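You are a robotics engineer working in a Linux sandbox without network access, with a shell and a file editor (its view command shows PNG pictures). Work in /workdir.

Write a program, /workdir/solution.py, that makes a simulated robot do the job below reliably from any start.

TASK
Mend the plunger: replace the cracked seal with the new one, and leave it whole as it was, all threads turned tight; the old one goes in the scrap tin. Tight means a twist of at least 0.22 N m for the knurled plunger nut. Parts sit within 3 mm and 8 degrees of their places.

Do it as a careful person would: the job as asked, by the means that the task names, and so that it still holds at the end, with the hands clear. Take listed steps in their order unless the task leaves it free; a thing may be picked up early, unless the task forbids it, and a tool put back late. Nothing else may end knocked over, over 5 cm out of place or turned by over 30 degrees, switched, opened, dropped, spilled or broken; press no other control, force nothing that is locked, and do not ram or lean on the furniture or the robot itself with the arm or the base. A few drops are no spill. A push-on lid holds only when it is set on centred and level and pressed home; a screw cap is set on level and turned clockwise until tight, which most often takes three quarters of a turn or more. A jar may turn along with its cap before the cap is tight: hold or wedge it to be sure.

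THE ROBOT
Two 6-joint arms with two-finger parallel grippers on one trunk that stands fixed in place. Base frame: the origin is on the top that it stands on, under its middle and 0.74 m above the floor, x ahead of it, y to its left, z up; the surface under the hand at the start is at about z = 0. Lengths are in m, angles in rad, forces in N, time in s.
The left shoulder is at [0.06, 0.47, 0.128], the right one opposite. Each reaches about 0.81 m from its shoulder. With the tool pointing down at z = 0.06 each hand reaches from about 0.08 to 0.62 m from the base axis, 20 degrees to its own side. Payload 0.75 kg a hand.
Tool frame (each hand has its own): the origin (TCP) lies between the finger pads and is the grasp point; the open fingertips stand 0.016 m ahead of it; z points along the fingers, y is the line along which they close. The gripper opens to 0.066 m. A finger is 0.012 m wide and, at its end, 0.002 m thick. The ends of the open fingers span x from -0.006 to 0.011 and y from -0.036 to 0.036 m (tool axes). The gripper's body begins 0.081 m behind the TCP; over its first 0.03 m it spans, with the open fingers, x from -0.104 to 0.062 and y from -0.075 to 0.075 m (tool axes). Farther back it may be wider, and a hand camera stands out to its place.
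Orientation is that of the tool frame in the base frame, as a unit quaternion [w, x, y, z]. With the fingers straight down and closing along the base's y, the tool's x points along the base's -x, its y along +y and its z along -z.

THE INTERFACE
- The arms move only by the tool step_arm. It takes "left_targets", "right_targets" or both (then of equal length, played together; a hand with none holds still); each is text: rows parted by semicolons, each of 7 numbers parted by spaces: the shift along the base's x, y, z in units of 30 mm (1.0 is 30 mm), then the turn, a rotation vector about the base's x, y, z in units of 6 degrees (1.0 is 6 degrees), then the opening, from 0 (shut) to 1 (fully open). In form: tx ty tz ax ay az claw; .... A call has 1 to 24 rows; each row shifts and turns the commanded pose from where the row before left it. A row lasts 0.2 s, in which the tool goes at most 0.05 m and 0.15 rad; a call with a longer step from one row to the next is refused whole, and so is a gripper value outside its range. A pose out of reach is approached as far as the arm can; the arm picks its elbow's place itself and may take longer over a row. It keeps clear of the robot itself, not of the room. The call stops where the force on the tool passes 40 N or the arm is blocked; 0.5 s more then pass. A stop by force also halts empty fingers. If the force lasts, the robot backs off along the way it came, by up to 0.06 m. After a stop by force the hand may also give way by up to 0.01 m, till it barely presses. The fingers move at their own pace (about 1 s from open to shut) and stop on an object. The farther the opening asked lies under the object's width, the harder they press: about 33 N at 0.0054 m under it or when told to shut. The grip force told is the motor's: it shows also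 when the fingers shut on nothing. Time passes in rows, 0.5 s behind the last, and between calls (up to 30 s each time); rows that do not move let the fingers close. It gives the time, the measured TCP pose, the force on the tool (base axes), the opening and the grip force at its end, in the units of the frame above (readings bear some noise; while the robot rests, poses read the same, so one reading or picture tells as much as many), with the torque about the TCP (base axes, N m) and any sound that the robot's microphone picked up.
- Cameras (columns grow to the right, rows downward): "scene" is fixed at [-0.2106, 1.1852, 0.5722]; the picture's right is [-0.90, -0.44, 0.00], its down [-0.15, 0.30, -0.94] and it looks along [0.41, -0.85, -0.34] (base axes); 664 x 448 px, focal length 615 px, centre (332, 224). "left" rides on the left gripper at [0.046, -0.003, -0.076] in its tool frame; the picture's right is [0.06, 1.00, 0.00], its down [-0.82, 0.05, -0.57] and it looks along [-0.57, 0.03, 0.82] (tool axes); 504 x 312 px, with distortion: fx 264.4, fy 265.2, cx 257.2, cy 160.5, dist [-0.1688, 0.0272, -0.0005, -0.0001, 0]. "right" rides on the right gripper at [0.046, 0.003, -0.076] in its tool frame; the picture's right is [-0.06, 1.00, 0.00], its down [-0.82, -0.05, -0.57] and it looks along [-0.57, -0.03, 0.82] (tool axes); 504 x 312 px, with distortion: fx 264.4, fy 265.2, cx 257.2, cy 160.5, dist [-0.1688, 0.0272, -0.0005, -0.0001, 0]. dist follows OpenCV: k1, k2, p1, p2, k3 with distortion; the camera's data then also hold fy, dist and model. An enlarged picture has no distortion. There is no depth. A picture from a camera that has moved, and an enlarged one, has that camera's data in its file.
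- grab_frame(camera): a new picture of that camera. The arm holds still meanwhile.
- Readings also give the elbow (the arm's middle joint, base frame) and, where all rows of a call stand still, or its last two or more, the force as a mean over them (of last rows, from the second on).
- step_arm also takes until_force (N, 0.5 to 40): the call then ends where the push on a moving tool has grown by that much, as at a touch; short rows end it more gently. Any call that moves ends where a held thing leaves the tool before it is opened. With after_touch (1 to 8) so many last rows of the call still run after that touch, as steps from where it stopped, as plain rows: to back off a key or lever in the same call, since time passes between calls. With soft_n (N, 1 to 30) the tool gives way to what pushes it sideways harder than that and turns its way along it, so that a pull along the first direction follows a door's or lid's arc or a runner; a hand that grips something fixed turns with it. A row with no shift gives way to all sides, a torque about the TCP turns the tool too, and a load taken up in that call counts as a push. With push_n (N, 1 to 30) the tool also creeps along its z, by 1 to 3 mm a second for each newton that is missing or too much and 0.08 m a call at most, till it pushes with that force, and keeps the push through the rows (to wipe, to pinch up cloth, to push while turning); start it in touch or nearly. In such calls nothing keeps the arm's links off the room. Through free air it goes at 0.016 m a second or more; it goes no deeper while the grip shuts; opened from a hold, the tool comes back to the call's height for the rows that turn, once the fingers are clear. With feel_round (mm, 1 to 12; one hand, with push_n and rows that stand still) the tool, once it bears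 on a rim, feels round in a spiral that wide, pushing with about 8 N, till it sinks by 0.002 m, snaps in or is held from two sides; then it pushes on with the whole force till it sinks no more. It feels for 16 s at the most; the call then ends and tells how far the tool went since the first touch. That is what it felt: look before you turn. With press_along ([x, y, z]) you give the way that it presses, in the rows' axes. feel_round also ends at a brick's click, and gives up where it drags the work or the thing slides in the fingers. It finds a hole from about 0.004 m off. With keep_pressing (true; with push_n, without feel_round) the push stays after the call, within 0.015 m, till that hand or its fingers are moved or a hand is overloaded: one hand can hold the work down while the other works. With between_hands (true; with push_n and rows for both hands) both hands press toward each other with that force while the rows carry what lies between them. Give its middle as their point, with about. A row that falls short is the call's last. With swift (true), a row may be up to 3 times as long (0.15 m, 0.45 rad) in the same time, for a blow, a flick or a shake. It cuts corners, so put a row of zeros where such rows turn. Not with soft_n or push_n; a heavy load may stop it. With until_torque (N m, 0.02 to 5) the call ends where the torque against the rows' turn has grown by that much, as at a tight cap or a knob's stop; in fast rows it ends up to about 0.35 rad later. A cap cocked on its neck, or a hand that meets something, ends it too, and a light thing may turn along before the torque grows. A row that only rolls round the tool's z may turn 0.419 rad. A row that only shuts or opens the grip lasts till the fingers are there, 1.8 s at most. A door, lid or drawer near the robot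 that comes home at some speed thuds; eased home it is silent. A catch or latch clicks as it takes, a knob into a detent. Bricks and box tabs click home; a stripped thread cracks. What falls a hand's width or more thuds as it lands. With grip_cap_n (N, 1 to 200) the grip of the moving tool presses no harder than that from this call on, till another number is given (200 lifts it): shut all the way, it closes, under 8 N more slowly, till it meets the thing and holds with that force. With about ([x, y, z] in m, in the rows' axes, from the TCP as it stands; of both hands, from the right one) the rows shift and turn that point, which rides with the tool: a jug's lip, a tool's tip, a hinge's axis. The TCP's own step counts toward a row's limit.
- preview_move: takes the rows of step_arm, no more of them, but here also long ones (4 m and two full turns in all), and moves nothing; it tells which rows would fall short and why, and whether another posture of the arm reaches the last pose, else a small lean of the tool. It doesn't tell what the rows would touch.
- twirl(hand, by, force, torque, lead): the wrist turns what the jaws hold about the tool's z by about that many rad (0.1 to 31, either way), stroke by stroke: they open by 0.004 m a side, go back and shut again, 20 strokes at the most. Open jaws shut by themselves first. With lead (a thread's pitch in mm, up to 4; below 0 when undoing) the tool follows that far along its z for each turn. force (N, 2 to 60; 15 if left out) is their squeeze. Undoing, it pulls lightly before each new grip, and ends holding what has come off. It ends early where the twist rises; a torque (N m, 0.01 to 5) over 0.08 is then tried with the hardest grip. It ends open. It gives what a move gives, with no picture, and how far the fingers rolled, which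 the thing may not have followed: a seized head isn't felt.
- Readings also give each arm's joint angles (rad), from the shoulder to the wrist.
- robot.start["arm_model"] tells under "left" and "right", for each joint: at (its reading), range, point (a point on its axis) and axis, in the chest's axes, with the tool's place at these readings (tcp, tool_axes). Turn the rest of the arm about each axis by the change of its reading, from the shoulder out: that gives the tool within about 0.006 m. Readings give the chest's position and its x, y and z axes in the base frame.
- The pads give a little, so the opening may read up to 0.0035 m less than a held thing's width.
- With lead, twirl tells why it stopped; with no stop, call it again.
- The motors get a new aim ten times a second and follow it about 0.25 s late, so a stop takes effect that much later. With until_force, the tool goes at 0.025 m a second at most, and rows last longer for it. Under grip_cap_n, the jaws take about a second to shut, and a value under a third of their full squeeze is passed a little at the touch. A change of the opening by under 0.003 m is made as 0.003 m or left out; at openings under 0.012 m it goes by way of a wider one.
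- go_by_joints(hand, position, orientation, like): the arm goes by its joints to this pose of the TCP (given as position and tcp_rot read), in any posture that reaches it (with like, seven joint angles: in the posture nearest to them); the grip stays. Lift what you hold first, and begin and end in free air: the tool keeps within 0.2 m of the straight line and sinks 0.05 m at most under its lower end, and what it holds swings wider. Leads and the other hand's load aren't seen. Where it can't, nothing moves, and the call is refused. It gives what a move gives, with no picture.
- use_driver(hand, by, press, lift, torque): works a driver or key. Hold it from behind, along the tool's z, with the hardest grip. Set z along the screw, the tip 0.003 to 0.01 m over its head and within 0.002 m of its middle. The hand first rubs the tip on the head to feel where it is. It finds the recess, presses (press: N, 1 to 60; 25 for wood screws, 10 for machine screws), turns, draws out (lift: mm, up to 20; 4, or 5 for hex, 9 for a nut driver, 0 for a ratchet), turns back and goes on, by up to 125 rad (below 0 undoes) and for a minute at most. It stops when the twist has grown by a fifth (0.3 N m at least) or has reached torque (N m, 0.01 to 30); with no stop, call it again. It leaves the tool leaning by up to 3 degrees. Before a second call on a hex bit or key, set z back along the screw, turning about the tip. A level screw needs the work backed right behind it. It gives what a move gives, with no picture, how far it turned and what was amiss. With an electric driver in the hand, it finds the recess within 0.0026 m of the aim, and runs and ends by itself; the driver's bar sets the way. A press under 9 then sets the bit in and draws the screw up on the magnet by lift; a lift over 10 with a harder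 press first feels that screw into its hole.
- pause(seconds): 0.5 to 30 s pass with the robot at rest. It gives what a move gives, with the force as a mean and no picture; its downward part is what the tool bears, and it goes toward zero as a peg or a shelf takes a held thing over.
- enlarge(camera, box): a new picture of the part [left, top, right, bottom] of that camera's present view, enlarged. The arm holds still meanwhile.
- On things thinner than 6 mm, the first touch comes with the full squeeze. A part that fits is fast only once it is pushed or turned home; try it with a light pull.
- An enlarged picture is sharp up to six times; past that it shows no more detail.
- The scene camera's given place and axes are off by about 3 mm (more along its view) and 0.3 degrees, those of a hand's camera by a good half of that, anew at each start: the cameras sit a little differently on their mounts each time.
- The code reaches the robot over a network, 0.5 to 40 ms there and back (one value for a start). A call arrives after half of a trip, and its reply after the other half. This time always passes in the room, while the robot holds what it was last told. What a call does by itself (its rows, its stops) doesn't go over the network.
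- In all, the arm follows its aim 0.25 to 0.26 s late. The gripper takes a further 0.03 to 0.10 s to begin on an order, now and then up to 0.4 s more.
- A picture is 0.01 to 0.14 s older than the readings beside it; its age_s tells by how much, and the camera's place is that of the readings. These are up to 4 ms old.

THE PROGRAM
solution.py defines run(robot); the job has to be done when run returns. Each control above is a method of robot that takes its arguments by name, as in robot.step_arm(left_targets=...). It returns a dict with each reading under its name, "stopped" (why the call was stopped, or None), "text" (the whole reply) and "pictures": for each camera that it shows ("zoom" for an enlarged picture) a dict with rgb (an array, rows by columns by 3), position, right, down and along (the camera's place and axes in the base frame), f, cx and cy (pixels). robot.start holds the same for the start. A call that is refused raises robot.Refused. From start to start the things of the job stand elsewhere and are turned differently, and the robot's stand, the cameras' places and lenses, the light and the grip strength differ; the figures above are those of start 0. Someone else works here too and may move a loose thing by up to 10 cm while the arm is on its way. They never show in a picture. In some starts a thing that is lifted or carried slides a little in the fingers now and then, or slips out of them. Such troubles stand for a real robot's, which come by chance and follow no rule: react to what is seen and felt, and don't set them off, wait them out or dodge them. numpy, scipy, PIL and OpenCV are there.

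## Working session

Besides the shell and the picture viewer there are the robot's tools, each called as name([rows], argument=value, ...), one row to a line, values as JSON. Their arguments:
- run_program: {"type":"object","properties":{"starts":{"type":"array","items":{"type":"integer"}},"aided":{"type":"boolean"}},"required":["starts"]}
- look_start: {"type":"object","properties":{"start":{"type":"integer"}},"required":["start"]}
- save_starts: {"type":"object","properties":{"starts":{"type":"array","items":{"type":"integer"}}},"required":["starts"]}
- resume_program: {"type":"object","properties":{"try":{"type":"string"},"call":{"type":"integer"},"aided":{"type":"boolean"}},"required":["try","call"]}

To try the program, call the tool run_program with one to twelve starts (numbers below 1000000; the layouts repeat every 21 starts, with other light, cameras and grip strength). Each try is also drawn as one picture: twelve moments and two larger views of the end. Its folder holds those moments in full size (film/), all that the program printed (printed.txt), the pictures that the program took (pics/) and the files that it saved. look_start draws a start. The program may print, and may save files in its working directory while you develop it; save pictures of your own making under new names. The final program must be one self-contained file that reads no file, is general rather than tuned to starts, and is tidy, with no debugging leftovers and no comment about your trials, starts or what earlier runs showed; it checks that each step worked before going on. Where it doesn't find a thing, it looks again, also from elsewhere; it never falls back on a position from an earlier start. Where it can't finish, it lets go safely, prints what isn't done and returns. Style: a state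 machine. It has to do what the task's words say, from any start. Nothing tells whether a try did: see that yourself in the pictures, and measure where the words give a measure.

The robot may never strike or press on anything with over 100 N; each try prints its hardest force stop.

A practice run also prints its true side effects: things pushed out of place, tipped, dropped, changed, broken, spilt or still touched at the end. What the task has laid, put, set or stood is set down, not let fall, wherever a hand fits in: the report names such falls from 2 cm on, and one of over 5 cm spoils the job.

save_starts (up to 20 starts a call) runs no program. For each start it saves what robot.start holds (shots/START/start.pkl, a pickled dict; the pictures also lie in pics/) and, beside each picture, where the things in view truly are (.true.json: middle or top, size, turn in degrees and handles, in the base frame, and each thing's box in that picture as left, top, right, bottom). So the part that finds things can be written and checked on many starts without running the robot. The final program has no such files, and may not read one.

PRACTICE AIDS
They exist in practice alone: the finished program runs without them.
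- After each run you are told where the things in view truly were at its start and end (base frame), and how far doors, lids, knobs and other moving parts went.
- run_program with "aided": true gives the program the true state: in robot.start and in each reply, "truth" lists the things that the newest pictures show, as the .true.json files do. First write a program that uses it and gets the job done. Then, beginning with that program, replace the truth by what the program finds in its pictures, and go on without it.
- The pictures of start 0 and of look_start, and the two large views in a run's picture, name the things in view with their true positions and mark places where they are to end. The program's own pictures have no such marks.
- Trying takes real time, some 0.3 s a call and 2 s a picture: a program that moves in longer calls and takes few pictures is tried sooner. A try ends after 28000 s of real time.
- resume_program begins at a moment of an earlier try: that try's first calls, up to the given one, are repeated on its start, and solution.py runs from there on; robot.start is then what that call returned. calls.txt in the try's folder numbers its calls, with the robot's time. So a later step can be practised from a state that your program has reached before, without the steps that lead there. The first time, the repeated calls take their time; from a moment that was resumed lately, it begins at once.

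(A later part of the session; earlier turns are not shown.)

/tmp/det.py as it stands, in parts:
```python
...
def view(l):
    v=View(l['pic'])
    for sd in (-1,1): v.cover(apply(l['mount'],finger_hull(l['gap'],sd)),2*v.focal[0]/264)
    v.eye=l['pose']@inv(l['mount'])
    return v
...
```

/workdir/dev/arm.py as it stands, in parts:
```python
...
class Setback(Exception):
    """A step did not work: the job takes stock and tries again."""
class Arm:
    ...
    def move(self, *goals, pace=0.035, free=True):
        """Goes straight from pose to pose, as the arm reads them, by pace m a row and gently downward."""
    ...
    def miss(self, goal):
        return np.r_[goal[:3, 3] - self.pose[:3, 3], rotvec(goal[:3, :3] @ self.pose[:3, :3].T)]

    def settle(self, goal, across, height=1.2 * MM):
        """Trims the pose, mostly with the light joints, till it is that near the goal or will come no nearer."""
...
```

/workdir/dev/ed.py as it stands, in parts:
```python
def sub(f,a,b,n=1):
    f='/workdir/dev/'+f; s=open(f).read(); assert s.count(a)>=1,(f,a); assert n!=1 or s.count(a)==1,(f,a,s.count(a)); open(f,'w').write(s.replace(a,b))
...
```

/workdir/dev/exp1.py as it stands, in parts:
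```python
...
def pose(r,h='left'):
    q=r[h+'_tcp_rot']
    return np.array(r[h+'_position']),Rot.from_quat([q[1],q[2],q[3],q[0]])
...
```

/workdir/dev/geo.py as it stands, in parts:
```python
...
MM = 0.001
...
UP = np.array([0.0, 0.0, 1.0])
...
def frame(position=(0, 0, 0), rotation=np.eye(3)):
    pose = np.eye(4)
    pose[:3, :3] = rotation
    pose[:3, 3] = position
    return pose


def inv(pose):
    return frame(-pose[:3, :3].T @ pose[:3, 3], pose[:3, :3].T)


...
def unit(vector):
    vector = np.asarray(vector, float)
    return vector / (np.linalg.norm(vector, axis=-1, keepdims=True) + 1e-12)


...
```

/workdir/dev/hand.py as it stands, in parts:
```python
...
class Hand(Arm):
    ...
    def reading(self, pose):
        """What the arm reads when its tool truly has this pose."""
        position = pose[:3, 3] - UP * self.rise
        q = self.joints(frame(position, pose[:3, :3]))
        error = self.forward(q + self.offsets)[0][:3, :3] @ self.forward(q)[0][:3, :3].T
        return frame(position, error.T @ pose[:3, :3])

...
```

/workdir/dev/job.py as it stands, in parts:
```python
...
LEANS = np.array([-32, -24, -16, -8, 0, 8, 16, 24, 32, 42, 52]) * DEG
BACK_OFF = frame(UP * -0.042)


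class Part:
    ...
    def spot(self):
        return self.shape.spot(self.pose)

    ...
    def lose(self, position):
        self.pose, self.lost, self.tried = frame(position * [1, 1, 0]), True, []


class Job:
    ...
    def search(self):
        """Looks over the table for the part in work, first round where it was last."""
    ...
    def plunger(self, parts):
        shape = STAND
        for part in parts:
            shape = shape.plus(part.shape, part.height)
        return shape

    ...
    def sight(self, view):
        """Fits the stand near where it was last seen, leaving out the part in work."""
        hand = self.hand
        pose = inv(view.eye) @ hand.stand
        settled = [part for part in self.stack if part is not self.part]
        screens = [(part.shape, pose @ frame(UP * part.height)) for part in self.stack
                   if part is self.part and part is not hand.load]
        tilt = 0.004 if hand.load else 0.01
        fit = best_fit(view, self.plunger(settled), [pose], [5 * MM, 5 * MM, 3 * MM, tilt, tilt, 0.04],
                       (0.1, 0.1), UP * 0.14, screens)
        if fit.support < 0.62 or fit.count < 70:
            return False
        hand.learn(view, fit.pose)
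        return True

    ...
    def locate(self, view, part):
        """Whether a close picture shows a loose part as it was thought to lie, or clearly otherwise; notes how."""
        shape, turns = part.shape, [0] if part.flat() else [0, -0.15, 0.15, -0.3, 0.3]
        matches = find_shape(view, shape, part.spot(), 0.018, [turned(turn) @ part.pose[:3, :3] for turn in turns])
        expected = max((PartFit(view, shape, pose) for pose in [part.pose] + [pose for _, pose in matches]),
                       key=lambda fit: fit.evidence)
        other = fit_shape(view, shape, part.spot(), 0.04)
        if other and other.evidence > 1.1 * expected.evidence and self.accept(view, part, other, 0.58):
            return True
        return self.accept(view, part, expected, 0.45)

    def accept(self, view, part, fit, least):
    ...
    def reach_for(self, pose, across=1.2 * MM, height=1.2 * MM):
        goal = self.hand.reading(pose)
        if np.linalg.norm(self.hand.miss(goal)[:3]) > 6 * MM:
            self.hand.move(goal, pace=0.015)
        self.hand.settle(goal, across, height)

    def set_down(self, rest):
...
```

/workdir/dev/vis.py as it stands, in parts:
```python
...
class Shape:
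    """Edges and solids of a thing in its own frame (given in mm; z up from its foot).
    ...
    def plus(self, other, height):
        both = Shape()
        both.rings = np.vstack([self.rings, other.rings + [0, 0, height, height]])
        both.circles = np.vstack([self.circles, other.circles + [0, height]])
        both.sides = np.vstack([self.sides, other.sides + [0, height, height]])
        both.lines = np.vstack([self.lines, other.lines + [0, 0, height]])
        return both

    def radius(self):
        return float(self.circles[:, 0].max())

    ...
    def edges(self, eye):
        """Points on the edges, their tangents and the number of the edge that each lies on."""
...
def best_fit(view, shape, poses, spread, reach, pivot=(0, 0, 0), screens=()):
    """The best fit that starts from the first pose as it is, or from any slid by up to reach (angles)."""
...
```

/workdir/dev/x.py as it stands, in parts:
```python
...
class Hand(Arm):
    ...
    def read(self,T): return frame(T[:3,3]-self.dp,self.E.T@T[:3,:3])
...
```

```bash
cd /workdir && cp keep/sol_025_final.py solution.py && cat dev/dv.py && cat /tmp/edge.py && cat /tmp/sheet.py && cat /tmp/p.sh && cat runs/026_start296975/printed.txt && ls runs/026_start296975/pics | wc -l
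```

```text
import numpy as np, cv2, json, pickle
from PIL import Image
from scipy.spatial.transform import Rotation as Rot
np.set_printoptions(precision=2,suppress=True,linewidth=200)
def loadpic(base):
    d=json.load(open(base+'.json')); d['rgb']=np.array(Image.open(base+'.png').convert('RGB'))
    for k in ['position','right','down','along']: d[k]=np.array(d[k])
    return d
def proj(d,P):
    R=np.stack([d['right'],d['down'],d['along']],1)
    Q=(np.atleast_2d(P)-d['position'])@R
    return Q[:,:2]/Q[:,2:]*[d['f'],d.get('fy',d['f'])]+[d['cx'],d['cy']]
def mosaic(ims,cols,path,scale=1):
    h=max(i.shape[0] for i in ims);w=max(i.shape[1] for i in ims)
    rows=(len(ims)+cols-1)//cols
    W=np.zeros((h*rows,w*cols,3),np.uint8)
    for j,i in enumerate(ims): W[(j//cols)*h:(j//cols)*h+i.shape[0],(j%cols)*w:(j%cols)*w+i.shape[1]]=i
    if scale!=1: W=cv2.resize(W,None,fx=scale,fy=scale,interpolation=cv2.INTER_AREA if scale<1 else cv2.INTER_CUBIC)
    Image.fromarray(W).save(path)
def lib(*names):
    g={}
    for n in names: exec(compile(open(f'/workdir/dev/{n}.py').read(),f'/workdir/dev/{n}.py','exec'),g)
    return g
def draw(view,fits,K=2,gamma=0.7,crop=None):
    im=(255*(view.rgb/255.)**gamma).astype(np.uint8).copy()
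    im[view.free==0]=im[view.free==0]//2+np.array([0,0,60],np.uint8)
    im=cv2.resize(im,None,fx=K,fy=K,interpolation=cv2.INTER_CUBIC)
    for f in fits:
        if not hasattr(f,'marks'): continue
        for p,ok in zip(f.marks[0],f.found):
            q=(p+0.5)*K-0.5
            cv2.circle(im,(int(round(q[0]*16)),int(round(q[1]*16))),16,(0,255,0) if ok else (255,0,0),-1,cv2.LINE_AA,4)
    if crop: im=im[crop[1]*K:crop[3]*K,crop[0]*K:crop[2]*K]
    return im
def toolpose(r,h='left'):
    w=r[h+'_tcp_rot']; T=np.eye(4); T[:3,:3]=Rot.from_quat([*w[1:],w[0]]).as_matrix(); T[:3,3]=r[h+'_position']; return T
def rebuild(G,e):
    p=dict(e['pic']); p['rgb']=cv2.imdecode(p.pop('jpg'),1)
    v=G['View'](p); v.eye=e['place']@G['inv'](e['mount'])
    for s in (-1,1): v.cover(G['apply'](e['mount'],G['finger_hull'](e['gap'],s)),0.008*v.focal[0])
    if e['load']:
        sh={'nut':'NUT','spacer':'SPACER','follower':'FOLLOWER'}.get(e['load'],'SEAL')
        v.cover(G['apply'](e['mount']@e['hold'],G[sh].hull()),0.01*v.focal[0])
    return v
import sys; sys.path.insert(0,'/workdir/dev')
from dv import *
G=lib('geo','vis','find','arm','hand','job'); globals().update({k:v for k,v in G.items() if not k.startswith('__')})
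d='/workdir/runs/026_start296975/pics/'
def V(n):
    p=loadpic(d+f'{n}_zoom'); return View(p)
def ground(v,px,z):
    r=v.eye[:3,:3]@np.r_[(np.array(px)-v.centre)/v.focal,1]; return v.eye[:3,3]+r*(z-v.eye[2,3])/r[2]
ims=[]
for idn,cs in ((353,[356]),(370,[374,376]),(387,[390]),(399,[401,403]),(414,[417,419]),(431,[434,436])):
    v=V(idn); f=fit_shape(v,NUT,np.array([.258,.222,0]),.03)
    print(idn,round(f.merit,2),NUT.spot(f.place)*1000,f.place[:3,2]); ims.append(draw(v,[f],1))
    pose=f.place
    for c in cs:
        v=V(c); turns=[0,-.15,.15,-.3,.3]
        ms=find_shape(v,NUT,NUT.spot(pose),.018,[turned(t)@pose[:3,:3] for t in turns])
        fs=[PartFit(v,NUT,p) for p in [pose]+[p for _,p in ms]]
        e=max(fs,key=lambda f:f.evidence); o=fit_shape(v,NUT,NUT.spot(pose),.04)
        print('  ',c,'exp',[(round(f.merit,2),f.count,round(f.support,2)) for f in fs],NUT.spot(e.place)*1000,e.place[:3,2],'| other',round(o.merit,2),round(o.evidence,2),round(e.evidence,2),NUT.spot(o.place)*1000,o.place[:3,2],colours_of(v,NUT,e.place))
        u=v.pixels(apply(e.pose,UP*.008)).astype(int); ims.append(draw(v,[e],3,crop=(u[0]-80,u[1]-52,u[0]+80,u[1]+52)))
        if e.merit>.45: pose=e.place
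mosaic([cv2.resize(i,(400,260)) for i in ims],4,'/tmp/show.png')
import sys,cv2,glob,numpy as np
d=sys.argv[1]; lo,hi=int(sys.argv[2]),int(sys.argv[3]); cols=int(sys.argv[4]) if len(sys.argv)>4 else 4
ps=sorted(p for p in glob.glob(f'/workdir/runs/{d}/pics/*.png') if lo<=int(p.split('/')[-1][:3])<=hi)
w=1600//cols; T=[]
for p in ps:
    im=cv2.resize(cv2.imread(p),(w,int(w*.62)),interpolation=cv2.INTER_AREA); cv2.putText(im,p.split('/')[-1][:-4],(4,16),0,0.5,(0,255,255),1); T.append(im)
while len(T)%cols: T.append(T[0]*0)
cv2.imwrite(sys.argv[5] if len(sys.argv)>5 else '/tmp/show.png',np.vstack([np.hstack(T[i:i+cols]) for i in range(0,len(T),cols)]))
p () 
{ 
    awk -v a=$2 -v b=$3 '{c=substr($1,2)+0; if(c>=a&&c<=b) print}' runs/$1/out.txt | grep -v '!!' | cut -c1-${4:-165}
}
Setback in put_aside: stopped in row 7 (left hand): the held thing left the tool; the commanded pose is now the measured one
Setback in thread_on: stopped in row 7 (left hand): the held thing left the tool; the commanded pose is now the measured one
Done: the new seal is in, the nut is tight and the cracked seal lies in the tin.
264
```

```bash
cd /workdir && cat dev/h.py | head -170; cat dev/exp9.py
```

```text
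# ================================================================ DEV HARNESS
import pickle, os, time, sys
STATES='survey choose search undo_nut lift_off put_aside fetch thread_on tighten put_in_tin recover finish give_up'.split()
np.set_printoptions(precision=1, suppress=True, linewidth=200)
LOG=[]; OUT=[]; DEV=dict(calls=0,truth=[],t=0,state='',pic=None,cap=1400,job=None); CALLS=[]
class Cap(BaseException): pass
def say(*a):
    OUT.append(f"[{DEV['calls']} {DEV['t']:.0f}s] "+' '.join(str(x) for x in a))
class Spy:
    def __init__(s,robot): s.r=robot; s.start=robot.start; s.Refused=robot.Refused
    def __getattr__(s,n):
        def call(**k):
            if DEV['t']>DEV['cap']: raise Cap()
            DEV['calls']+=1
            r=getattr(s.r,n)(**k)
            if r.get('pictures'): DEV['pic']=list(r['pictures'].values())[0]; DEV['truth']=r.get('truth') or []
            DEV['t']=r.get('time_s',DEV['t'])
            ex=[l for l in r['text'].split('\n') if 'ound' in l or 'stopped' in l]
            if ex and n!='enlarge' and n!='grab_frame': say('  !!',ex)
            j=DEV['job']
            if j and n=='step_arm':
                h=j.hand.name; CALLS.append(f"[{DEV['calls']} {DEV['t']:.0f}s] {sys._getframe(3).f_code.co_name} {h[0]} rows {k[h+'_targets'].count(';')+1 if h+'_targets' in k else 0} {np.array(r[h+'_position'])*1000} q{np.round(r[h+'_joint angles'],2).tolist()} F{np.array(r[h+'_contact_force'])} gap {r[h+'_finger_gap']*1000:.1f} trim{j.hand.trim*1000}")
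            return r
        return call
def tr(*names):
    return ' '.join(f"{t['name'][-6:]}{[round(c*1000) for c in t['centre']]}"+(f"t{t['tilt']}/{t.get('yaw')}" if t['tilt'] else '') for t in DEV['truth'] if 'centre' in t and any(n in t['name'] for n in names) and 'size' in t)
def hook(cls,name,after):
    f=getattr(cls,name)
    def g(self,*a,**k):
        r=f(self,*a,**k); after(self,r,*a,**k); return r
    g.__name__=name; setattr(cls,name,g)
_look=Hand.look
def look_(self,close=CLOSE):
    n=len(LOG); LOG.append(dict(tag=f"{DEV['state']} {DEV['calls']+1}",fits=[]))
    try: return _look(self,close)
    finally:
        p=dict(DEV['pic']); p['jpg']=cv2.imencode('.png',np.asarray(p.pop('rgb')))[1]
        LOG[n].update(pic=p,pose=self.pose,place=self.place(),gap=self.gap,mount=self.mount,truth=DEV['truth'],hand=self.name,hold=self.hold,load=self.load and self.load.name,stand=self.stand,q=self.q)
Hand.look=look_
_best=best_fit
def best_fit(view,shape,poses,*a,**k):
    f=_best(view,shape,poses,*a,**k); DEV['fit']=f
    if LOG and hasattr(f,'marks'): LOG[-1]['fits'].append(dict(px=f.marks[0].astype(np.float32),found=f.found,pose=f.pose,start=poses[0],support=f.support,who=sys._getframe(1).f_code.co_name))
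    return f
def note_fit(f,who):
    DEV['fit']=f
    if LOG and f is not None and hasattr(f,'marks'): LOG[-1]['fits'].append(dict(px=f.marks[0].astype(np.float32),found=f.found,pose=f.pose,start=f.prior,support=getattr(f,'merit',f.support),who=who))
_fs=fit_shape
def fit_shape(*a):
    f=_fs(*a)
    if sys._getframe(2).f_code.co_name=='candidates' or sys._getframe(1).f_code.co_name=='candidates': note_fit(f,'')
    return f
_acc=Job.accept
def acc_(j,v,p,f,least):
    r=_acc(j,v,p,f,least); note_fit(f,f'acc{least}'); DEV['m']=f.merit if f else 0; return r
Job.accept=acc_
def fs(): return f"s{DEV['fit'].support:.2f}/{DEV['fit'].count}" if DEV.get('fit') else 's-'
def ax(j): return j.stand()[:3,3]
def tl(T): return f"t{np.degrees(np.arccos(np.clip(T[2,2],-1,1))):.0f}/{np.degrees(np.arctan2(T[1,2],T[0,2])):.0f}"
def tool(T): return f"{T[:3,3]*1000} yaw {np.degrees(np.arctan2(-T[0,1],T[1,1])):.0f} lean {np.degrees(tilt_of(T[:3,:3]@FLIP,np.arctan2(-T[0,1],T[1,1]))):.0f}"
hook(Hand,'inspect',lambda h,r,v: say('   hold',h.hold_seen,h.hold[:3,3]*1000,f'p{h.pitch()/DEG:.1f}',fs(),'gap',h.gap))
hook(Job,'sight',lambda j,r,v: say('   sight',r,fs(),j.hand.stand[:2,3]*1000,'rise',round(j.hand.rise*1000,1),j.hand.offsets[3:]/DEG,*(['foot',(j.foot()-ax(j))*1000] if j.hand.load else []),tr('stand',j.part.name.split()[-1] if j.hand.load else 'zzz')))
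hook(Job,'on_rod',lambda j,r,v,p: say('   on_rod',p.name,r,(p.pose[:3,3]-ax(j))*1000,fs()))
def loc_(j,r,v,p):
    LOG[-1].update(part=p.name,result=r,part_pose=p.pose); say('   locate',p.name,r,p.spot()*1000,tl(p.pose),f"m{DEV['m']:.2f}",tr(p.name.split()[-1]))
hook(Job,'locate',loc_)
_loc=Job.locate
def loc2(j,v,p): LOG[-1].update(prior=p.pose); return _loc(j,v,p)
Job.locate=loc2
def cand_(j,r,v,p):
    LOG[-1].update(part=p.name,cands=r,others=[(o.name,o.pose) for o in j.loose() if o is not p and not o.lost],stack=[(o.name,o.height) for o in j.stack]); say('   candidates',p.name,[f"{T*1000}" for T in r],tr(p.name.split()[-1]))
hook(Job,'candidates',cand_)
def id_(j,r,v,p,s):
    LOG[-1].update(part=p.name,result=r,part_pose=p.pose,spot=s); say('   identify',p.name,r,s*1000,*([p.spot()*1000,tl(p.pose)] if r else []),f"m{DEV['m']:.2f}")
hook(Job,'identify',id_)
hook(Job,'plan_grip',lambda j,r,p,h: r[1] is not None and abs(r[1][2,2])>0.999 and r[0] is h or say('   plan_grip',r[0].name,None if r[1] is None else tool(r[1])))
hook(Job,'find_stand',lambda j,r: say('   find_stand',j.hand.name,j.hand.stand[:2,3]*1000,fs(),j.hand.offsets[3:]/DEG,round(j.hand.rise*1000,1),tr('stand')))
hook(Job,'find_tin',lambda j,r: say('   find_tin',j.tin[:2,3]*1000,tr('tin')))
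hook(Job,'sight_tin',lambda j,r,*a: say('   sight_tin',r,fs(),DEV['fit'].doubt[:2]*1000,None if j.tin is None else j.tin[:2,3]*1000,tr('tin')))
_sd=Job.set_down
def sd_(j,rest):
    p=j.hand.load; say('   rest',p.shape.spot(rest)*1000,tl(rest),'tool',tool(j.hand.carrying(rest)),'room',round(j.room_at(p.shape.spot(rest),p)*1000)); _sd(j,rest)
Job.set_down=sd_
hook(Job,'slip_over',lambda j,r: say('   slip_over',r,(j.foot()-ax(j))*1000,j.hand.lead()*1000))
hook(Job,'start_nut',lambda j,r: say('   start_nut',r,(j.foot()-ax(j))*1000))
hook(Job,'pull_tight',lambda j,r: say('   pull_tight',r))
hook(Hand,'take',lambda h,r,p: say('   take',p.name,h.hold[:3,3]*1000,f'p{h.pitch()/DEG:.0f}',h.gap,h.reply[h.name+'_finger_force']))
_rel=Hand.release
def rel_(h):
    say('   release',h.load.name,h.load.shape.spot(h.place()@h.hold)*1000,tl(h.place()@h.hold),'lead',h.lead()*1000); _rel(h)
Hand.release=rel_
hook(Arm,'roll',lambda h,r,*a,**k: h.gap<.04 and say('   roll',round(h.q[5],2),'T',r[h.name+'_wrist_torque'][2],h.place()[:3,3]*1000))
_settle=Arm.settle
def settle_(h,goal,*a,**k):
    m=h.miss(goal)[:3]*1000; c=DEV['calls']; _settle(h,goal,*a,**k); say('   settle',m,'->',h.miss(goal)[:3]*1000,DEV['calls']-c)
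Arm.settle=settle_
def freeze(o,memo):
    if isinstance(o,Spy): return ('@robot',)
    if isinstance(o,Shape): return ('@shape',[k for k,v in globals().items() if v is o][0])
    if isinstance(o,(Job,Hand,Part,Table)):
        if id(o) in memo: return ('@ref',id(o))
        memo[id(o)]=1; return ('@obj',id(o),type(o).__name__,{k:freeze(v,memo) for k,v in o.__dict__.items() if k!='reply'})
    if isinstance(o,list): return [freeze(v,memo) for v in o]
    return o
def thaw(o,memo,robot):
    if isinstance(o,list): return [thaw(v,memo,robot) for v in o]
    if isinstance(o,tuple) and o and isinstance(o[0],str):
        if o[0]=='@robot': return robot
        if o[0]=='@shape': return globals()[o[1]]
        if o[0]=='@ref': return memo[o[1]]
        if o[0]=='@obj':
            x=memo[o[1]]=object.__new__(globals()[o[2]]); x.__dict__.update({k:thaw(v,memo,robot) for k,v in o[3].items()}); return x
    return o
CK={}
def state_wrap(name):
    f=getattr(Job,name)
    def g(self):
        DEV['state']=name
        if name!='choose':
            CK[DEV['calls']]=pickle.dumps((name,freeze(self,{}))); say(name.upper(),self.part and self.part.name)
        try: return f(self)
        except Exception as e: say('SETBACK',repr(e)); raise
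    g.__name__=name; setattr(Job,name,g)
for _n in STATES: state_wrap(_n)
def run(robot):
    spy=Spy(robot); t0=time.process_time()
    try:
        if 'scene' in robot.start.get('pictures',{}) and robot.start.get('time_s',0)==0:
            job=Job(spy); state=job.survey; pickle.dump(robot.start,open('start.pkl','wb'))
        else:
            d,c=open('/workdir/dev/resume.txt').read().split(); DEV['calls']=int(c)
            spy.start=pickle.load(open(f'/workdir/runs/{d}/start.pkl','rb')); pickle.dump(spy.start,open('start.pkl','wb'))
            name,fz=pickle.loads(pickle.load(open(f'/workdir/runs/{d}/ck.pkl','rb'))[int(c)]); job=thaw(fz,{},spy); state=getattr(job,name)
        DEV['job']=job
        if 'experiment' in globals(): experiment(job,state)
        else: job.run(state)
    except Cap: print('CAPPED'); say('CAPPED')
    finally:
        pickle.dump(LOG,open('log.pkl','wb')); pickle.dump(CK,open('ck.pkl','wb')); open('out.txt','w').write('\n'.join(OUT)+'\n'); open('moves.txt','w').write('\n'.join(CALLS)+'\n')
        print('cpu',round(time.process_time()-t0),'looks',len(LOG))

# saboteur: one part is turned upside down on the table, another is let fall
INVERT=set()
_askew,_ready=Part.askew,Part.ready
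Part.askew=lambda p,t: wrap(t-np.pi) if p.name in INVERT else _askew(p,t)
Part.ready=lambda p: p.pose[2,2]<-0.97 if p.name in INVERT else _ready(p)
def drop(job,rng,leans=(45,85),kinds=[.5,.3,.2],heights=(.09,.15)):
    hand,part=job.hand,job.hand.load; S=job.stand()[:3,3]
    for _ in range(600):
        kind=rng.choice(['table','plate','board'],p=kinds)
        a=rng.uniform(0,2*np.pi)
        spot={'table':np.array([rng.uniform(.16,.3),rng.uniform(-.05,.25),0]),'plate':S+0.055*np.array([np.cos(a),np.sin(a),0]),'board':np.array([rng.uniform(.28,.42),rng.uniform(.28,.4),0])}[kind]
        pose=frame(spot+UP*rng.uniform(*heights),attitude(hand.bearing(spot)+rng.choice([-1,1])*rng.uniform(.6,1.4),rng.uniform(*leans)*DEG))
        if hand.manages(pose) and job.clutter(tall=True).depths([pose],hand.points_of_tool(),0.01)[0]<-0.012: break
    else: say('NO DROP POSE'); return
    say('DROP',part.name,kind,tool(pose)); job.travel(pose); hand.grip(.066); hand.grip(0)
    raise Setback('dropped by the harness')
def experiment(job,state):
    rng=np.random.default_rng(int(abs(job.left.q).sum()*1e4)+SEED)
    names=['nut','follower','upper seal','spacer','cracked seal','new seal']
    inv_=rng.choice(['nut','follower','upper seal','new seal','none'],p=INVP); rest=[n for n in names if n!=inv_]; rng.shuffle(rest)
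    todo=dict(invert={inv_},drop=set(rest[:NDROP+(inv_=='none')])); say('PLAN',todo); print('plan',todo)
    _choose=Job.choose
    def choose(j):
        p=j.hand.load
        if p and p.name in todo['invert']: todo['invert'].clear(); INVERT.add(p.name); say('INVERT',p.name)
        if p and p.name in INVERT and p.name!='nut':
            if j.hand.pitch()>20*DEG: INVERT.clear(); drop(j,rng,(88,100),[1,0,0],(.085,.11))
            else:
                INVERT.clear(); j.put_aside(); INVERT.add(p.name)
        if p and p.name in todo['drop']: todo['drop'].discard(p.name); drop(j,rng)
        for p in j.loose():
            if p.name in INVERT and not p.lost and p.ready():
                INVERT.clear(); say('INVERTED',p.name,tr(p.name.split()[-1])); p.lose(p.spot())
        return _choose(j)
    Job.choose=choose
    job.run(state)
SEED,NDROP,INVP=7,2,[.1,.2,.1,.1,.5]
```

```bash
cd /workdir && sed -i 's/f=fit_shape(v,NUT,np.array(\[.258,.222,0\]),.03)/f=fit_shape(v,NUT,ground(v,(v.width\/2,v.height\/2),.012)*[1,1,0],.03)/' /tmp/edge.py && python3 /tmp/edge.py
```

```text
353 0.68 [209.94 207.4   -1.64] [-0.83 -0.56  0.03]
   356 exp [(np.float64(0.38), 118, 0.59), (np.float64(0.43), 119, 0.69), (np.float64(0.32), 119, 0.59), (np.float64(0.42), 119, 0.66), (np.float64(0.32), 119, 0.58), (np.float64(0.23), 126, 0.38)] [202.57 213.63   0.52] [-0.81 -0.58  0.06] | other 0.06 -1.87 0.15 [225.84 242.04   0.01] [-0.5  -0.87  0.05] {'grey'}
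370 0.74 [210.02 220.55   7.71] [-0.82 -0.58  0.03]
   374 exp [(np.float64(0.0), 127, 0.15), (np.float64(0.34), 96, 0.7), (np.float64(0.38), 108, 0.67), (np.float64(0.46), 118, 0.7), (np.float64(0.41), 118, 0.62), (np.float64(0.43), 118, 0.67)] [201.63 213.51   5.67] [-0.82 -0.57  0.07] | other 0.02 -1.43 0.26 [237.44 259.39  15.5 ] [-0.09 -0.98 -0.18] {'grey'}
   376 exp [(np.float64(0.46), 97, 0.68), (np.float64(0.46), 97, 0.67), (np.float64(0.47), 119, 0.67), (np.float64(0.45), 118, 0.72), (np.float64(0.15), 123, 0.37), (np.float64(0.46), 118, 0.67)] [208.16 207.89   7.45] [-0.81 -0.59  0.01] | other 0.0 -1.75 0.3 [190.28 225.86   0.77] [ 0.57 -0.81 -0.08] {'grey'}
387 0.65 [201.47 211.87   4.65] [-0.85 -0.53 -0.01]
   390 exp [(np.float64(0.26), 118, 0.71), (np.float64(0.27), 118, 0.71), (np.float64(0.43), 118, 0.69), (np.float64(0.33), 118, 0.58), (np.float64(0.39), 118, 0.65), (np.float64(0.14), 98, 0.32)] [201.79 215.32   2.18] [-0.82 -0.57 -0.02] | other 0.0 -1.72 0.11 [215.52 196.4   -1.94] [ 0.59 -0.8   0.1 ] {'grey'}
399 0.75 [196.72 214.01   9.2 ] [-0.83 -0.56  0.01]
   401 exp [(np.float64(0.31), 125, 0.42), (np.float64(0.53), 118, 0.77), (np.float64(0.53), 118, 0.75), (np.float64(0.52), 118, 0.75), (np.float64(0.4), 118, 0.69), (np.float64(0.31), 118, 0.63)] [204.02 212.93   2.14] [-0.82 -0.58 -0.04] | other 0.17 -1.43 0.57 [205.74 211.31  11.11] [-0.02 -0.03  1.  ] {'grey'}
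   403 exp [(np.float64(0.36), 94, 0.74), (np.float64(0.27), 94, 0.72), (np.float64(0.36), 94, 0.74), (np.float64(0.46), 118, 0.75), (np.float64(0.29), 97, 0.48), (np.float64(0.2), 119, 0.39)] [203.54 212.83   1.3 ] [-0.81 -0.58  0.01] | other 0.14 -1.66 0.27 [203.18 213.59  14.83] [0.01 0.01 1.  ] {'grey'}
414 0.64 [203.29 214.39   9.02] [-0.83 -0.56  0.04]
   417 exp [(np.float64(0.55), 118, 0.75), (np.float64(0.44), 118, 0.73), (np.float64(0.42), 118, 0.65), (np.float64(0.29), 118, 0.65), (np.float64(0.42), 118, 0.65), (np.float64(0.27), 118, 0.56)] [203.12 212.96   5.64] [-0.81 -0.59 -0.01] | other 0.03 -1.61 0.64 [242.6 196.2  10.6] [ 0.26 -0.95  0.15] {'grey'}
   419 exp [(np.float64(0.5), 118, 0.74), (np.float64(0.43), 118, 0.71), (np.float64(0.43), 118, 0.73), (np.float64(0.43), 119, 0.69), (np.float64(0.27), 119, 0.55), (np.float64(0.06), 122, 0.24)] [203.48 212.73   4.23] [-0.82 -0.58  0.01] | other 0.04 -1.65 0.42 [211.39 230.12  15.61] [-0.85 -0.52 -0.08] {'grey'}
431 0.63 [202.96 213.89   7.8 ] [-0.85 -0.53 -0.  ]
   434 exp [(np.float64(0.51), 118, 0.72), (np.float64(0.51), 118, 0.71), (np.float64(0.43), 118, 0.67), (np.float64(0.39), 118, 0.67), (np.float64(0.27), 119, 0.5), (np.float64(0.15), 108, 0.34)] [202.93 212.92   5.41] [-0.81 -0.59  0.  ] | other 0.15 -1.55 0.48 [202.37 214.42   8.76] [ 0.05 -0.    1.  ] {'grey'}
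   436 exp [(np.float64(0.24), 118, 0.67), (np.float64(0.24), 118, 0.67), (np.float64(0.39), 119, 0.66), (np.float64(0.23), 118, 0.67), (np.float64(0.27), 118, 0.57), (np.float64(0.21), 128, 0.34)] [207.44 207.09   7.89] [-0.8 -0.6  0. ] | other 0.08 -1.7 -0.05 [219.46 251.35  15.07] [-0.44 -0.9  -0.01] {'grey'}
```

View /tmp/show.png

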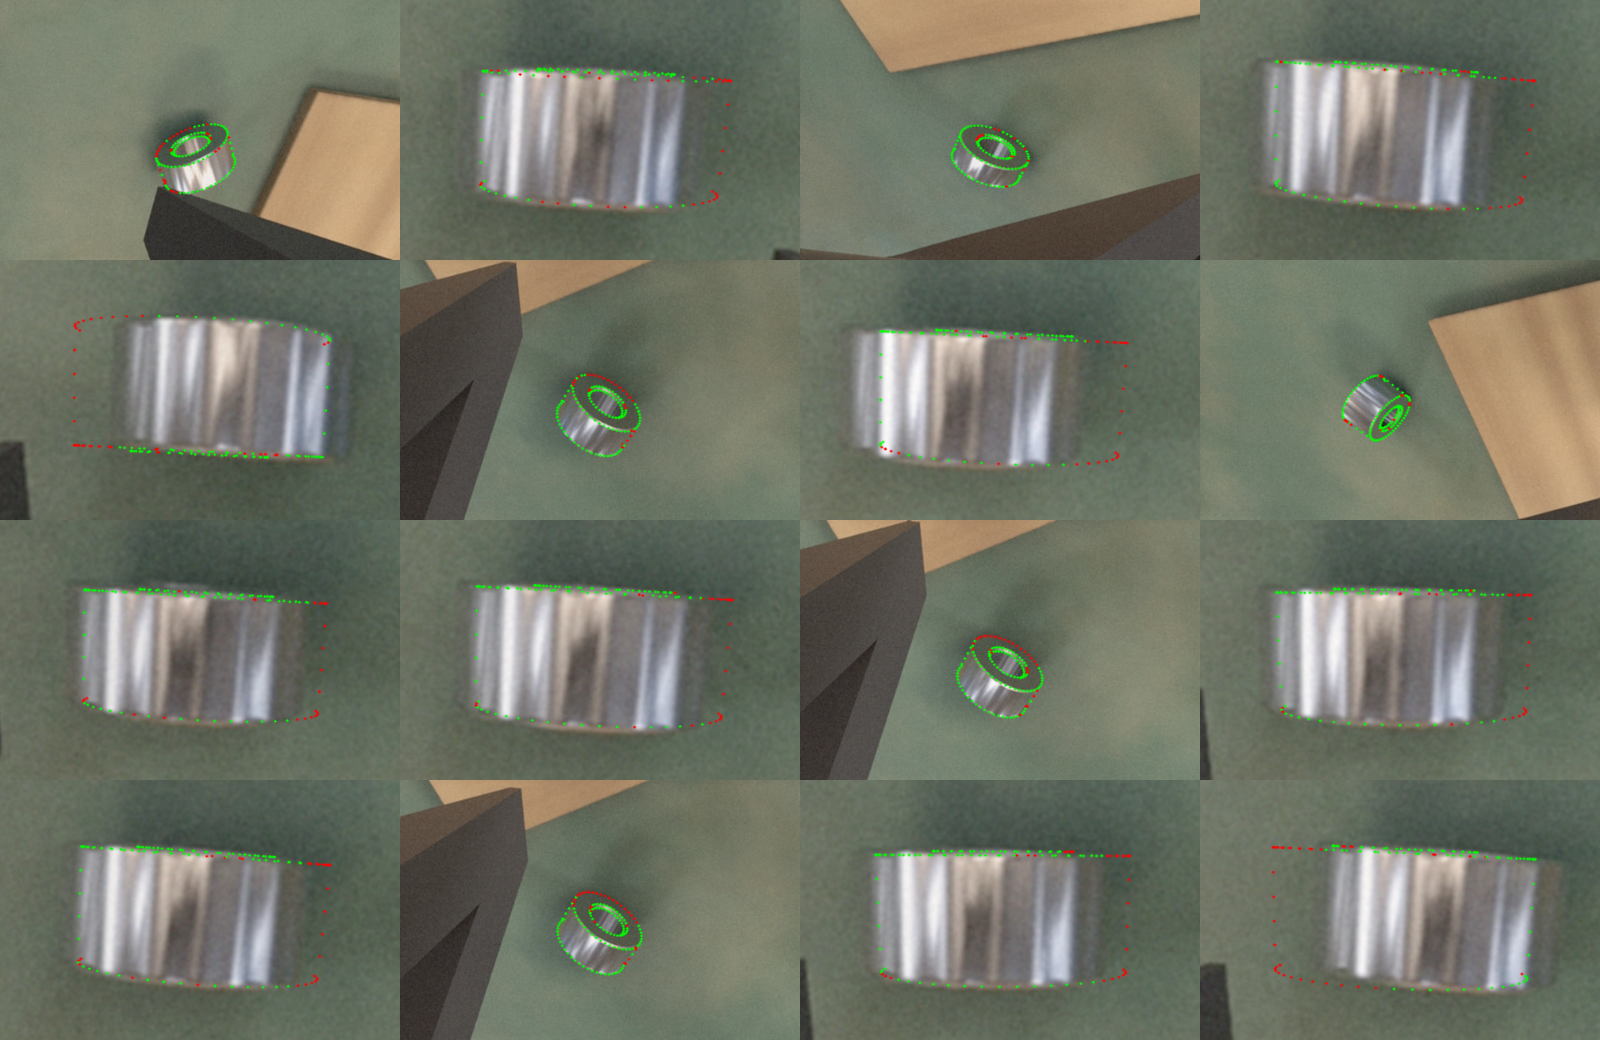

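```bash
cd /workdir && ls -d runs/02[1-7]* | tr '\n' ' '; echo; for d in runs/027* runs/024* runs/021*; do [ -f $d/out.txt ] && { echo $d; awk '/THREAD_ON nut/{f=1} f&&/hold|start_nut|roll/{print} /TIGHTEN/{f=0}' $d/out.txt | cut -c1-100 | tail -4; }; done | head -90; cat /tmp/drift.py
```

```text
runs/021_start12 runs/021_start15 runs/021_start16 runs/021_start18 runs/021_start20 runs/021_start3 runs/021_start5 runs/021_start9 runs/022_start105 runs/022_start107 runs/022_start109 runs/022_start111 runs/022_start113 runs/022_start114 runs/022_start116 runs/022_start118 runs/022_start120 runs/022_start122 runs/022_start124 runs/022_start125 runs/023_start111 runs/023_start127 runs/023_start129 runs/023_start131 runs/023_start133 runs/023_start136 runs/023_start138 runs/023_start140 runs/023_start142 runs/023_start144 runs/023_start146 runs/023_start153 runs/024_start140 runs/024_start144 runs/024_start146 runs/024_start165 runs/024_start186 runs/025_start174785 runs/025_start182423 runs/025_start18479 runs/025_start191399 runs/025_start220065 runs/025_start251005 runs/025_start298687 runs/025_start385074 runs/025_start536391 runs/025_start562143 runs/025_start612613 runs/025_start99421 runs/026_start228669 runs/026_start229546 runs/026_start250440 runs/026_start274153 runs/026_start282244 runs/026_start2866 runs/026_start288678 runs/026_start296975 runs/026_start398570 runs/026_start432083 runs/026_start742538 runs/026_start7731 runs/027_start250440 runs/027_start296975 runs/027_start398570 
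runs/027_start250440
[297 346s]    hold True [ 3.9  0.2 18.2] p-3.2 s0.89/133 gap 0.033
[302 355s]    roll -2.79 T 0.09 [395.  144.7 143. ]
[304 356s]    hold True [ 3.3  0.2 17. ] p-4.9 s0.92/130 gap 0.033
[304 356s]    start_nut True [  1.1   0.4 126. ]
runs/027_start296975
[346 432s]    hold True [ 3.3  0.2 18.7] p-2.4 s0.92/133 gap 0.0324
[354 442s]    roll -2.79 T 0.03 [379.6  98.  144.2]
[356 443s]    hold True [ 3.1  0.2 17.9] p-3.9 s0.96/129 gap 0.0324
[356 443s]    start_nut True [  0.8  -0.1 125.5]
runs/027_start398570
[385 408s]    hold True [ 1.   0.2 17.7] p-2.4 s0.95/132 gap 0.0332
[390 416s]    roll -2.79 T 0.05 [387.4 150.1 143.8]
[392 417s]    hold True [ 0.9  0.2 18.2] p-4.1 s0.93/132 gap 0.0332
[392 417s]    start_nut True [  0.7  -0.1 125.1]
runs/024_start140
[295 346s]    hold True [ 2.5  0.1 19. ] p-3.2 s0.95/132 gap 0.0322
[304 356s]    roll -2.79 T -0.01 [380.   98.1 145.9]
[306 358s]    hold True [ 2.9  0.2 19.9] p-4.9 s0.95/131 gap 0.0322
[306 358s]    start_nut True [  0.3   0.1 125.8]
runs/024_start144
[310 352s]    hold True [ 3.9  0.2 18.1] p-4.2 s0.96/131 gap 0.033
[314 361s]    roll -2.79 T 0.03 [384.5  61.6 145. ]
[316 362s]    hold True [ 6.1  0.2 18.7] p-6.5 s0.94/134 gap 0.0323
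[316 362s]    start_nut True [  0.3  -0.6 125.7]
runs/024_start146
[256 340s]    hold True [ 0.6  0.2 20.6] p-4.4 s0.93/130 gap 0.0322
[261 350s]    roll -2.78 T 0.05 [411.3 183.  145.4]
[263 351s]    hold True [ 0.3  0.2 18.7] p-4.3 s0.88/129 gap 0.0322
[263 351s]    start_nut True [  0.3  -0.5 125.9]
runs/024_start165
[320 364s]    hold True [-1.   0.  18.1] p-0.6 s0.93/136 gap 0.0331
[327 376s]    roll -2.79 T 0.07 [394.4  58.6 144.1]
[329 377s]    hold True [-1.5  0.  17.9] p0.4 s0.94/130 gap 0.0322
[329 377s]    start_nut True [  0.8  -0.5 126.7]
runs/024_start186
[338 371s]    hold True [ 3.6  0.1 17.3] p-3.6 s0.95/129 gap 0.0327
[344 382s]    roll -2.79 T 0.09 [392.5  60.4 143.3]
[346 383s]    hold True [ 2.3  0.2 17.8] p-2.5 s0.91/128 gap 0.0321
[346 383s]    start_nut True [  0.4  -0.2 126.4]
runs/021_start12
[421 634s]    hold True [ 2.   0.2 17.7] p-2.9 s0.99/132 gap 0.033
[430 646s]    roll -2.79 T 0.03 [380.5 121.8 141.4]
[432 647s]    hold True [ 1.2  0.3 16.7] p-2.1 s0.91/130 gap 0.0323
[432 647s]    start_nut True [  0.3  -0.3 126.4]
runs/021_start15
[488 675s]    hold True [ 2.9  0.2 18.5] p-2.2 s0.92/130 gap 0.0322
[497 686s]    roll -2.79 T 0.04 [395.7 144.3 146. ]
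[499 687s]    hold True [ 2.3  0.2 19.2] p-4.2 s0.96/130 gap 0.0322
[499 687s]    start_nut True [  0.3   0.4 125.5]
runs/021_start16
runs/021_start18
[414 609s]    hold True [ 2.8  0.1 18.6] p-3.4 s0.90/132 gap 0.0329
[420 620s]    roll -2.79 T 0.07 [392.8  59.7 145.1]
[422 621s]    hold True [ 0.8  0.1 19.6] p-2.2 s0.85/131 gap 0.0321
[422 621s]    start_nut True [  0.3  -1.2 126.1]
runs/021_start20
[324 496s]    hold True [ 2.4  0.3 18.6] p-2.8 s0.94/134 gap 0.0331
[333 507s]    roll -2.79 T 0.05 [409.7 183.8 145.9]
[335 508s]    hold True [ 1.   0.2 19.2] p-4.2 s0.92/131 gap 0.0328
[335 508s]    start_nut True [  1.1  -0.4 125.9]
runs/021_start3
[369 604s]    hold True [ 3.4  0.3 23.1] p-2.3 s0.92/136 gap 0.0323
[374 611s]    roll -2.79 T 0.05 [398.5 124.4 149.7]
[376 612s]    hold True [ 3.1  0.2 23.5] p-4.9 s0.96/134 gap 0.0323
[376 612s]    start_nut True [  0.6   0.4 126.2]
runs/021_start5
[306 463s]    hold True [ 0.1  0.2 18.1] p-2.1 s0.91/129 gap 0.0325
[311 473s]    roll -2.79 T 0.03 [362.8  96.7 142.8]
[313 474s]    hold True [-1.   0.2 16.8] p-1.0 s0.86/128 gap 0.0322
[313 474s]    start_nut True [  0.3  -0.7 126.3]
runs/021_start9
[354 502s]    hold True [ 2.5  0.3 18.2] p-2.9 s0.97/133 gap 0.0331
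[361 512s]    roll -2.79 T 0.07 [407.  137.1 142.1]
[363 513s]    hold True [ 2.   0.3 16.2] p-5.3 s0.93/129 gap 0.0326
[363 513s]    start_nut True [  0.3   0.2 125.9]
import sys,glob,re,numpy as np
for pat in sys.argv[1:]:
  for d in sorted(glob.glob('/workdir/runs/'+pat+'*')):
    st='';P=[]
    for l in open(d+'/out.txt'):
        m=re.match(r'\[(\d+) (\d+)s\] ([A-Z_]{3,}) ?(.*)',l)
        if m: st=m[3]+('N' if m[3]=='THREAD_ON' and 'nut' in m[4] else '')
        m=re.match(r'\[(\d+) \d+s\] +sight True \S+ \[ *([-\d.]+) +([-\d.]+) *\]',l)
        if m: P.append((st,np.array([float(m[2]),float(m[3])])))
    def at(s,k): 
        x=[p for t,p in P if t==s]; return x[k]
    a=at('UNDO_NUT',0); b=at('UNDO_NUT',-1); c=at('THREAD_ONN',0); e=at('THREAD_ONN',-1); f=at('TIGHTEN',-1)
    n=np.linalg.norm
    print(d.split('/')[-1],'reach %.0f'%n(a-[60,470]),'undo %.1f mid %.1f start %.1f tighten %.1f total %.1f'%(n(b-a),n(c-b),n(e-c),n(f-e),n(f-a)))
```

```bash
cd /workdir/dev && cat ed.py && cat > /tmp/e1.py <<'EOF'
import sys; sys.path.insert(0,'/workdir/dev')
from ed import *
sub('vis.py','''    def radius(self):
''','''    def bulk(self):
        """The solids alone, a little enlarged: they hide what is behind them but have no edges."""
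        return Shape(rings=self.rings / MM + [-1.4, 1.4, -1.4, 1.4])

    def radius(self):
''')
sub('job.py','''        pose = inv(view.eye) @ hand.stand
        settled = [part for part in self.stack if part is not self.part]
        screens = [(part.shape, pose @ frame(UP * part.height)) for part in self.stack
                   if part is self.part and part is not hand.load]
        tilt = 0.004 if hand.load else 0.01
        fit = best_fit(view, self.plunger(settled), [pose], [5 * MM, 5 * MM, 3 * MM, tilt, tilt, 0.04],
                       (0.1, 0.1), UP * 0.14, screens)
''','''        shape = self.plunger([part for part in self.stack if part is not self.part])
        if self.part in self.stack and self.part is not hand.load:
            shape = shape.plus(self.part.shape.bulk(), self.part.height)
        tilt = 0.004 if hand.load else 0.01
        spread = [5 * MM, 5 * MM, 3 * MM, tilt, tilt, 0.04]
        fit = best_fit(view, shape, [inv(view.eye) @ hand.stand], spread, (0.1, 0.1), UP * 0.14)
''')
sub('job.py','''        return self.accept(view, part, expected, 0.45)
''','''        edge_on = abs(part.pose[:3, 2] @ unit(view.eye[:3, 3] - part.spot())) < 0.25
        return self.accept(view, part, expected, 0.3 if edge_on else 0.45)
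''')
sub('job.py','''        goal = self.hand.reading(pose)
        if np.linalg.norm(self.hand.miss(goal)[:3]) > 6 * MM:
            self.hand.move(goal, pace=0.015)
        self.hand.settle(goal, across, height)
''','''        """Goes sideways till the fingers point at a pose, and then ahead to it."""
        hand, goal = self.hand, self.hand.reading(pose)
        *aside, ahead = hand.miss(goal)[:3] @ goal[:3, :3]
        if np.hypot(*aside) > 5 * MM and ahead > 8 * MM:
            hand.move(goal @ frame(UP * -ahead), pace=0.015)
        if np.linalg.norm(hand.miss(goal)[:3]) > 6 * MM:
            hand.move(goal, pace=0.015)
        if hand.miss(goal)[:3] @ goal[:3, 2] > 12 * MM:
            raise Setback("something is in the way of the fingers")
        hand.settle(goal, across, height)
''')
EOF
python3 /tmp/e1.py; tail -c 60 geo.py | od -c | tail -4; head -c 80 vis.py; head -c 100 find.py; grep -n "0.35, 0.38\|0.4, 0.1, 0\|0.35, -0.1" job.py
cd /workdir; grep -h settle runs/02[147]*/out.txt | python3 -c "
import sys,re,numpy as np
A=[[float(x) for x in re.search(r'settle \[(.*?)\]',l)[1].split()] for l in sys.stdin]
A=np.array(A); print(len(A),np.percentile(np.linalg.norm(A,axis=1),[50,90,99,100]),np.percentile(A[:,2],[0,1,10,50,90,99,100]))"
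```

```text
def sub(f,a,b,n=1):
    f='/workdir/dev/'+f; s=open(f).read(); assert s.count(a)>=1,(f,a); assert n!=1 or s.count(a)==1,(f,a,s.count(a)); open(f,'w').write(s.replace(a,b))
def between(f,a,b,new):
    f='/workdir/dev/'+f; s=open(f).read(); i=s.index(a); j=s.index(b,i); open(f,'w').write(s[:i]+new+s[j:])
0000020   w   a   y   .   "   "   "  \n                   r   e   t   u
0000040   r   n       t   u   r   n   e   d   (   y   a   w   ,       l
0000060   e   a   n   )       @       F   L   I   P  \n
0000074
# ---------------------------------------------------------------- shapes

def c

# ---------------------------------------------------------------- finding things on the table

HU76:        self.new.lose(np.array([0.35, 0.38, 0]))
398:        near = np.array([0.4, 0.1, 0]) if known is None else known[:3, 3]
565:        near = np.array([0.35, -0.1, 0]) if self.tin is None else self.tin[:3, 3]
557 [2.37907545 4.73856516 6.51491869 8.10987053] [-7.7   -5.544 -2.9    0.     3.34   5.844  7.1  ]
```

```bash
cd /workdir/dev && cat > /tmp/e2.py <<'EOF'
import sys; sys.path.insert(0,'/workdir/dev')
from ed import *
s=open('/workdir/dev/vis.py').read(); open('/workdir/dev/vis.py','w').write('\n\n'+s)
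sub('job.py','''BACK_OFF = frame(UP * -0.042)
''','''BACK_OFF = frame(UP * -0.042)
LEFT_SIDE, MIDDLE, RIGHT_SIDE = np.array([(0.35, 0.38, 0), (0.4, 0.1, 0), (0.35, -0.1, 0)])  # where searches begin
''')
sub('job.py','self.new.lose(np.array([0.35, 0.38, 0]))','self.new.lose(LEFT_SIDE)')
sub('job.py','near = np.array([0.4, 0.1, 0]) if known','near = MIDDLE if known')
sub('job.py','near = np.array([0.35, -0.1, 0]) if self.tin','near = RIGHT_SIDE if self.tin')
EOF
python3 /tmp/e2.py; cd /workdir
sed -e "s/rest=\[n for n in names if n!=inv_\]; rng.shuffle(rest)/rest=[n for n in names[1:] if n!=inv_]; rng.shuffle(rest); rest=['nut']+rest/" -e "s/^SEED,NDROP,INVP=.*/SEED,NDROP,INVP=11,1,[0,0,0,0,1]/" dev/exp9.py > dev/exp10.py; tail -3 dev/exp10.py; ./build.sh exp10.py; cat /tmp/sum.py
```

```text
    Job.choose=choose
    job.run(state)
SEED,NDROP,INVP=11,1,[0,0,0,0,1]
1930 ../solution.py
import sys,glob,re
for d in sorted(glob.glob('/workdir/runs/'+sys.argv[1]+'*')):
    L=open(d+'/out.txt').read().split('\n'); s=[]
    for l in L:
        m=re.match(r'\[(\d+) (\d+)s\] ([A-Z_]+) ?(.*)',l)
        if m:
            k=m[3]; a={'UNDO_NUT':'U','LIFT_OFF':'L','PUT_ASIDE':'P','FETCH':'F','THREAD_ON':'T','TIGHTEN':'TI','PUT_IN_TIN':'TIN','RECOVER':'R','SEARCH':'S','FINISH':'END','SURVEY':''}.get(k)
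            if a is not None: s.append(a+(m[4][:1] if a in'PFTS' and a else '').replace('n','N' if 'nut' in m[4] else 'n')+(f'@{m[1]}' if a in('S','R') else ''))
            elif k=='DROP': s.append('<drop>')
            elif k=='SETBACK' and 'no longer' not in l: s.append('<'+re.sub(r'stopped in row \d+ \(\w+ hand\): ','',m[4][9:])[:34]+'>')
    print(d.split('/')[-1],' '.join(s))
```

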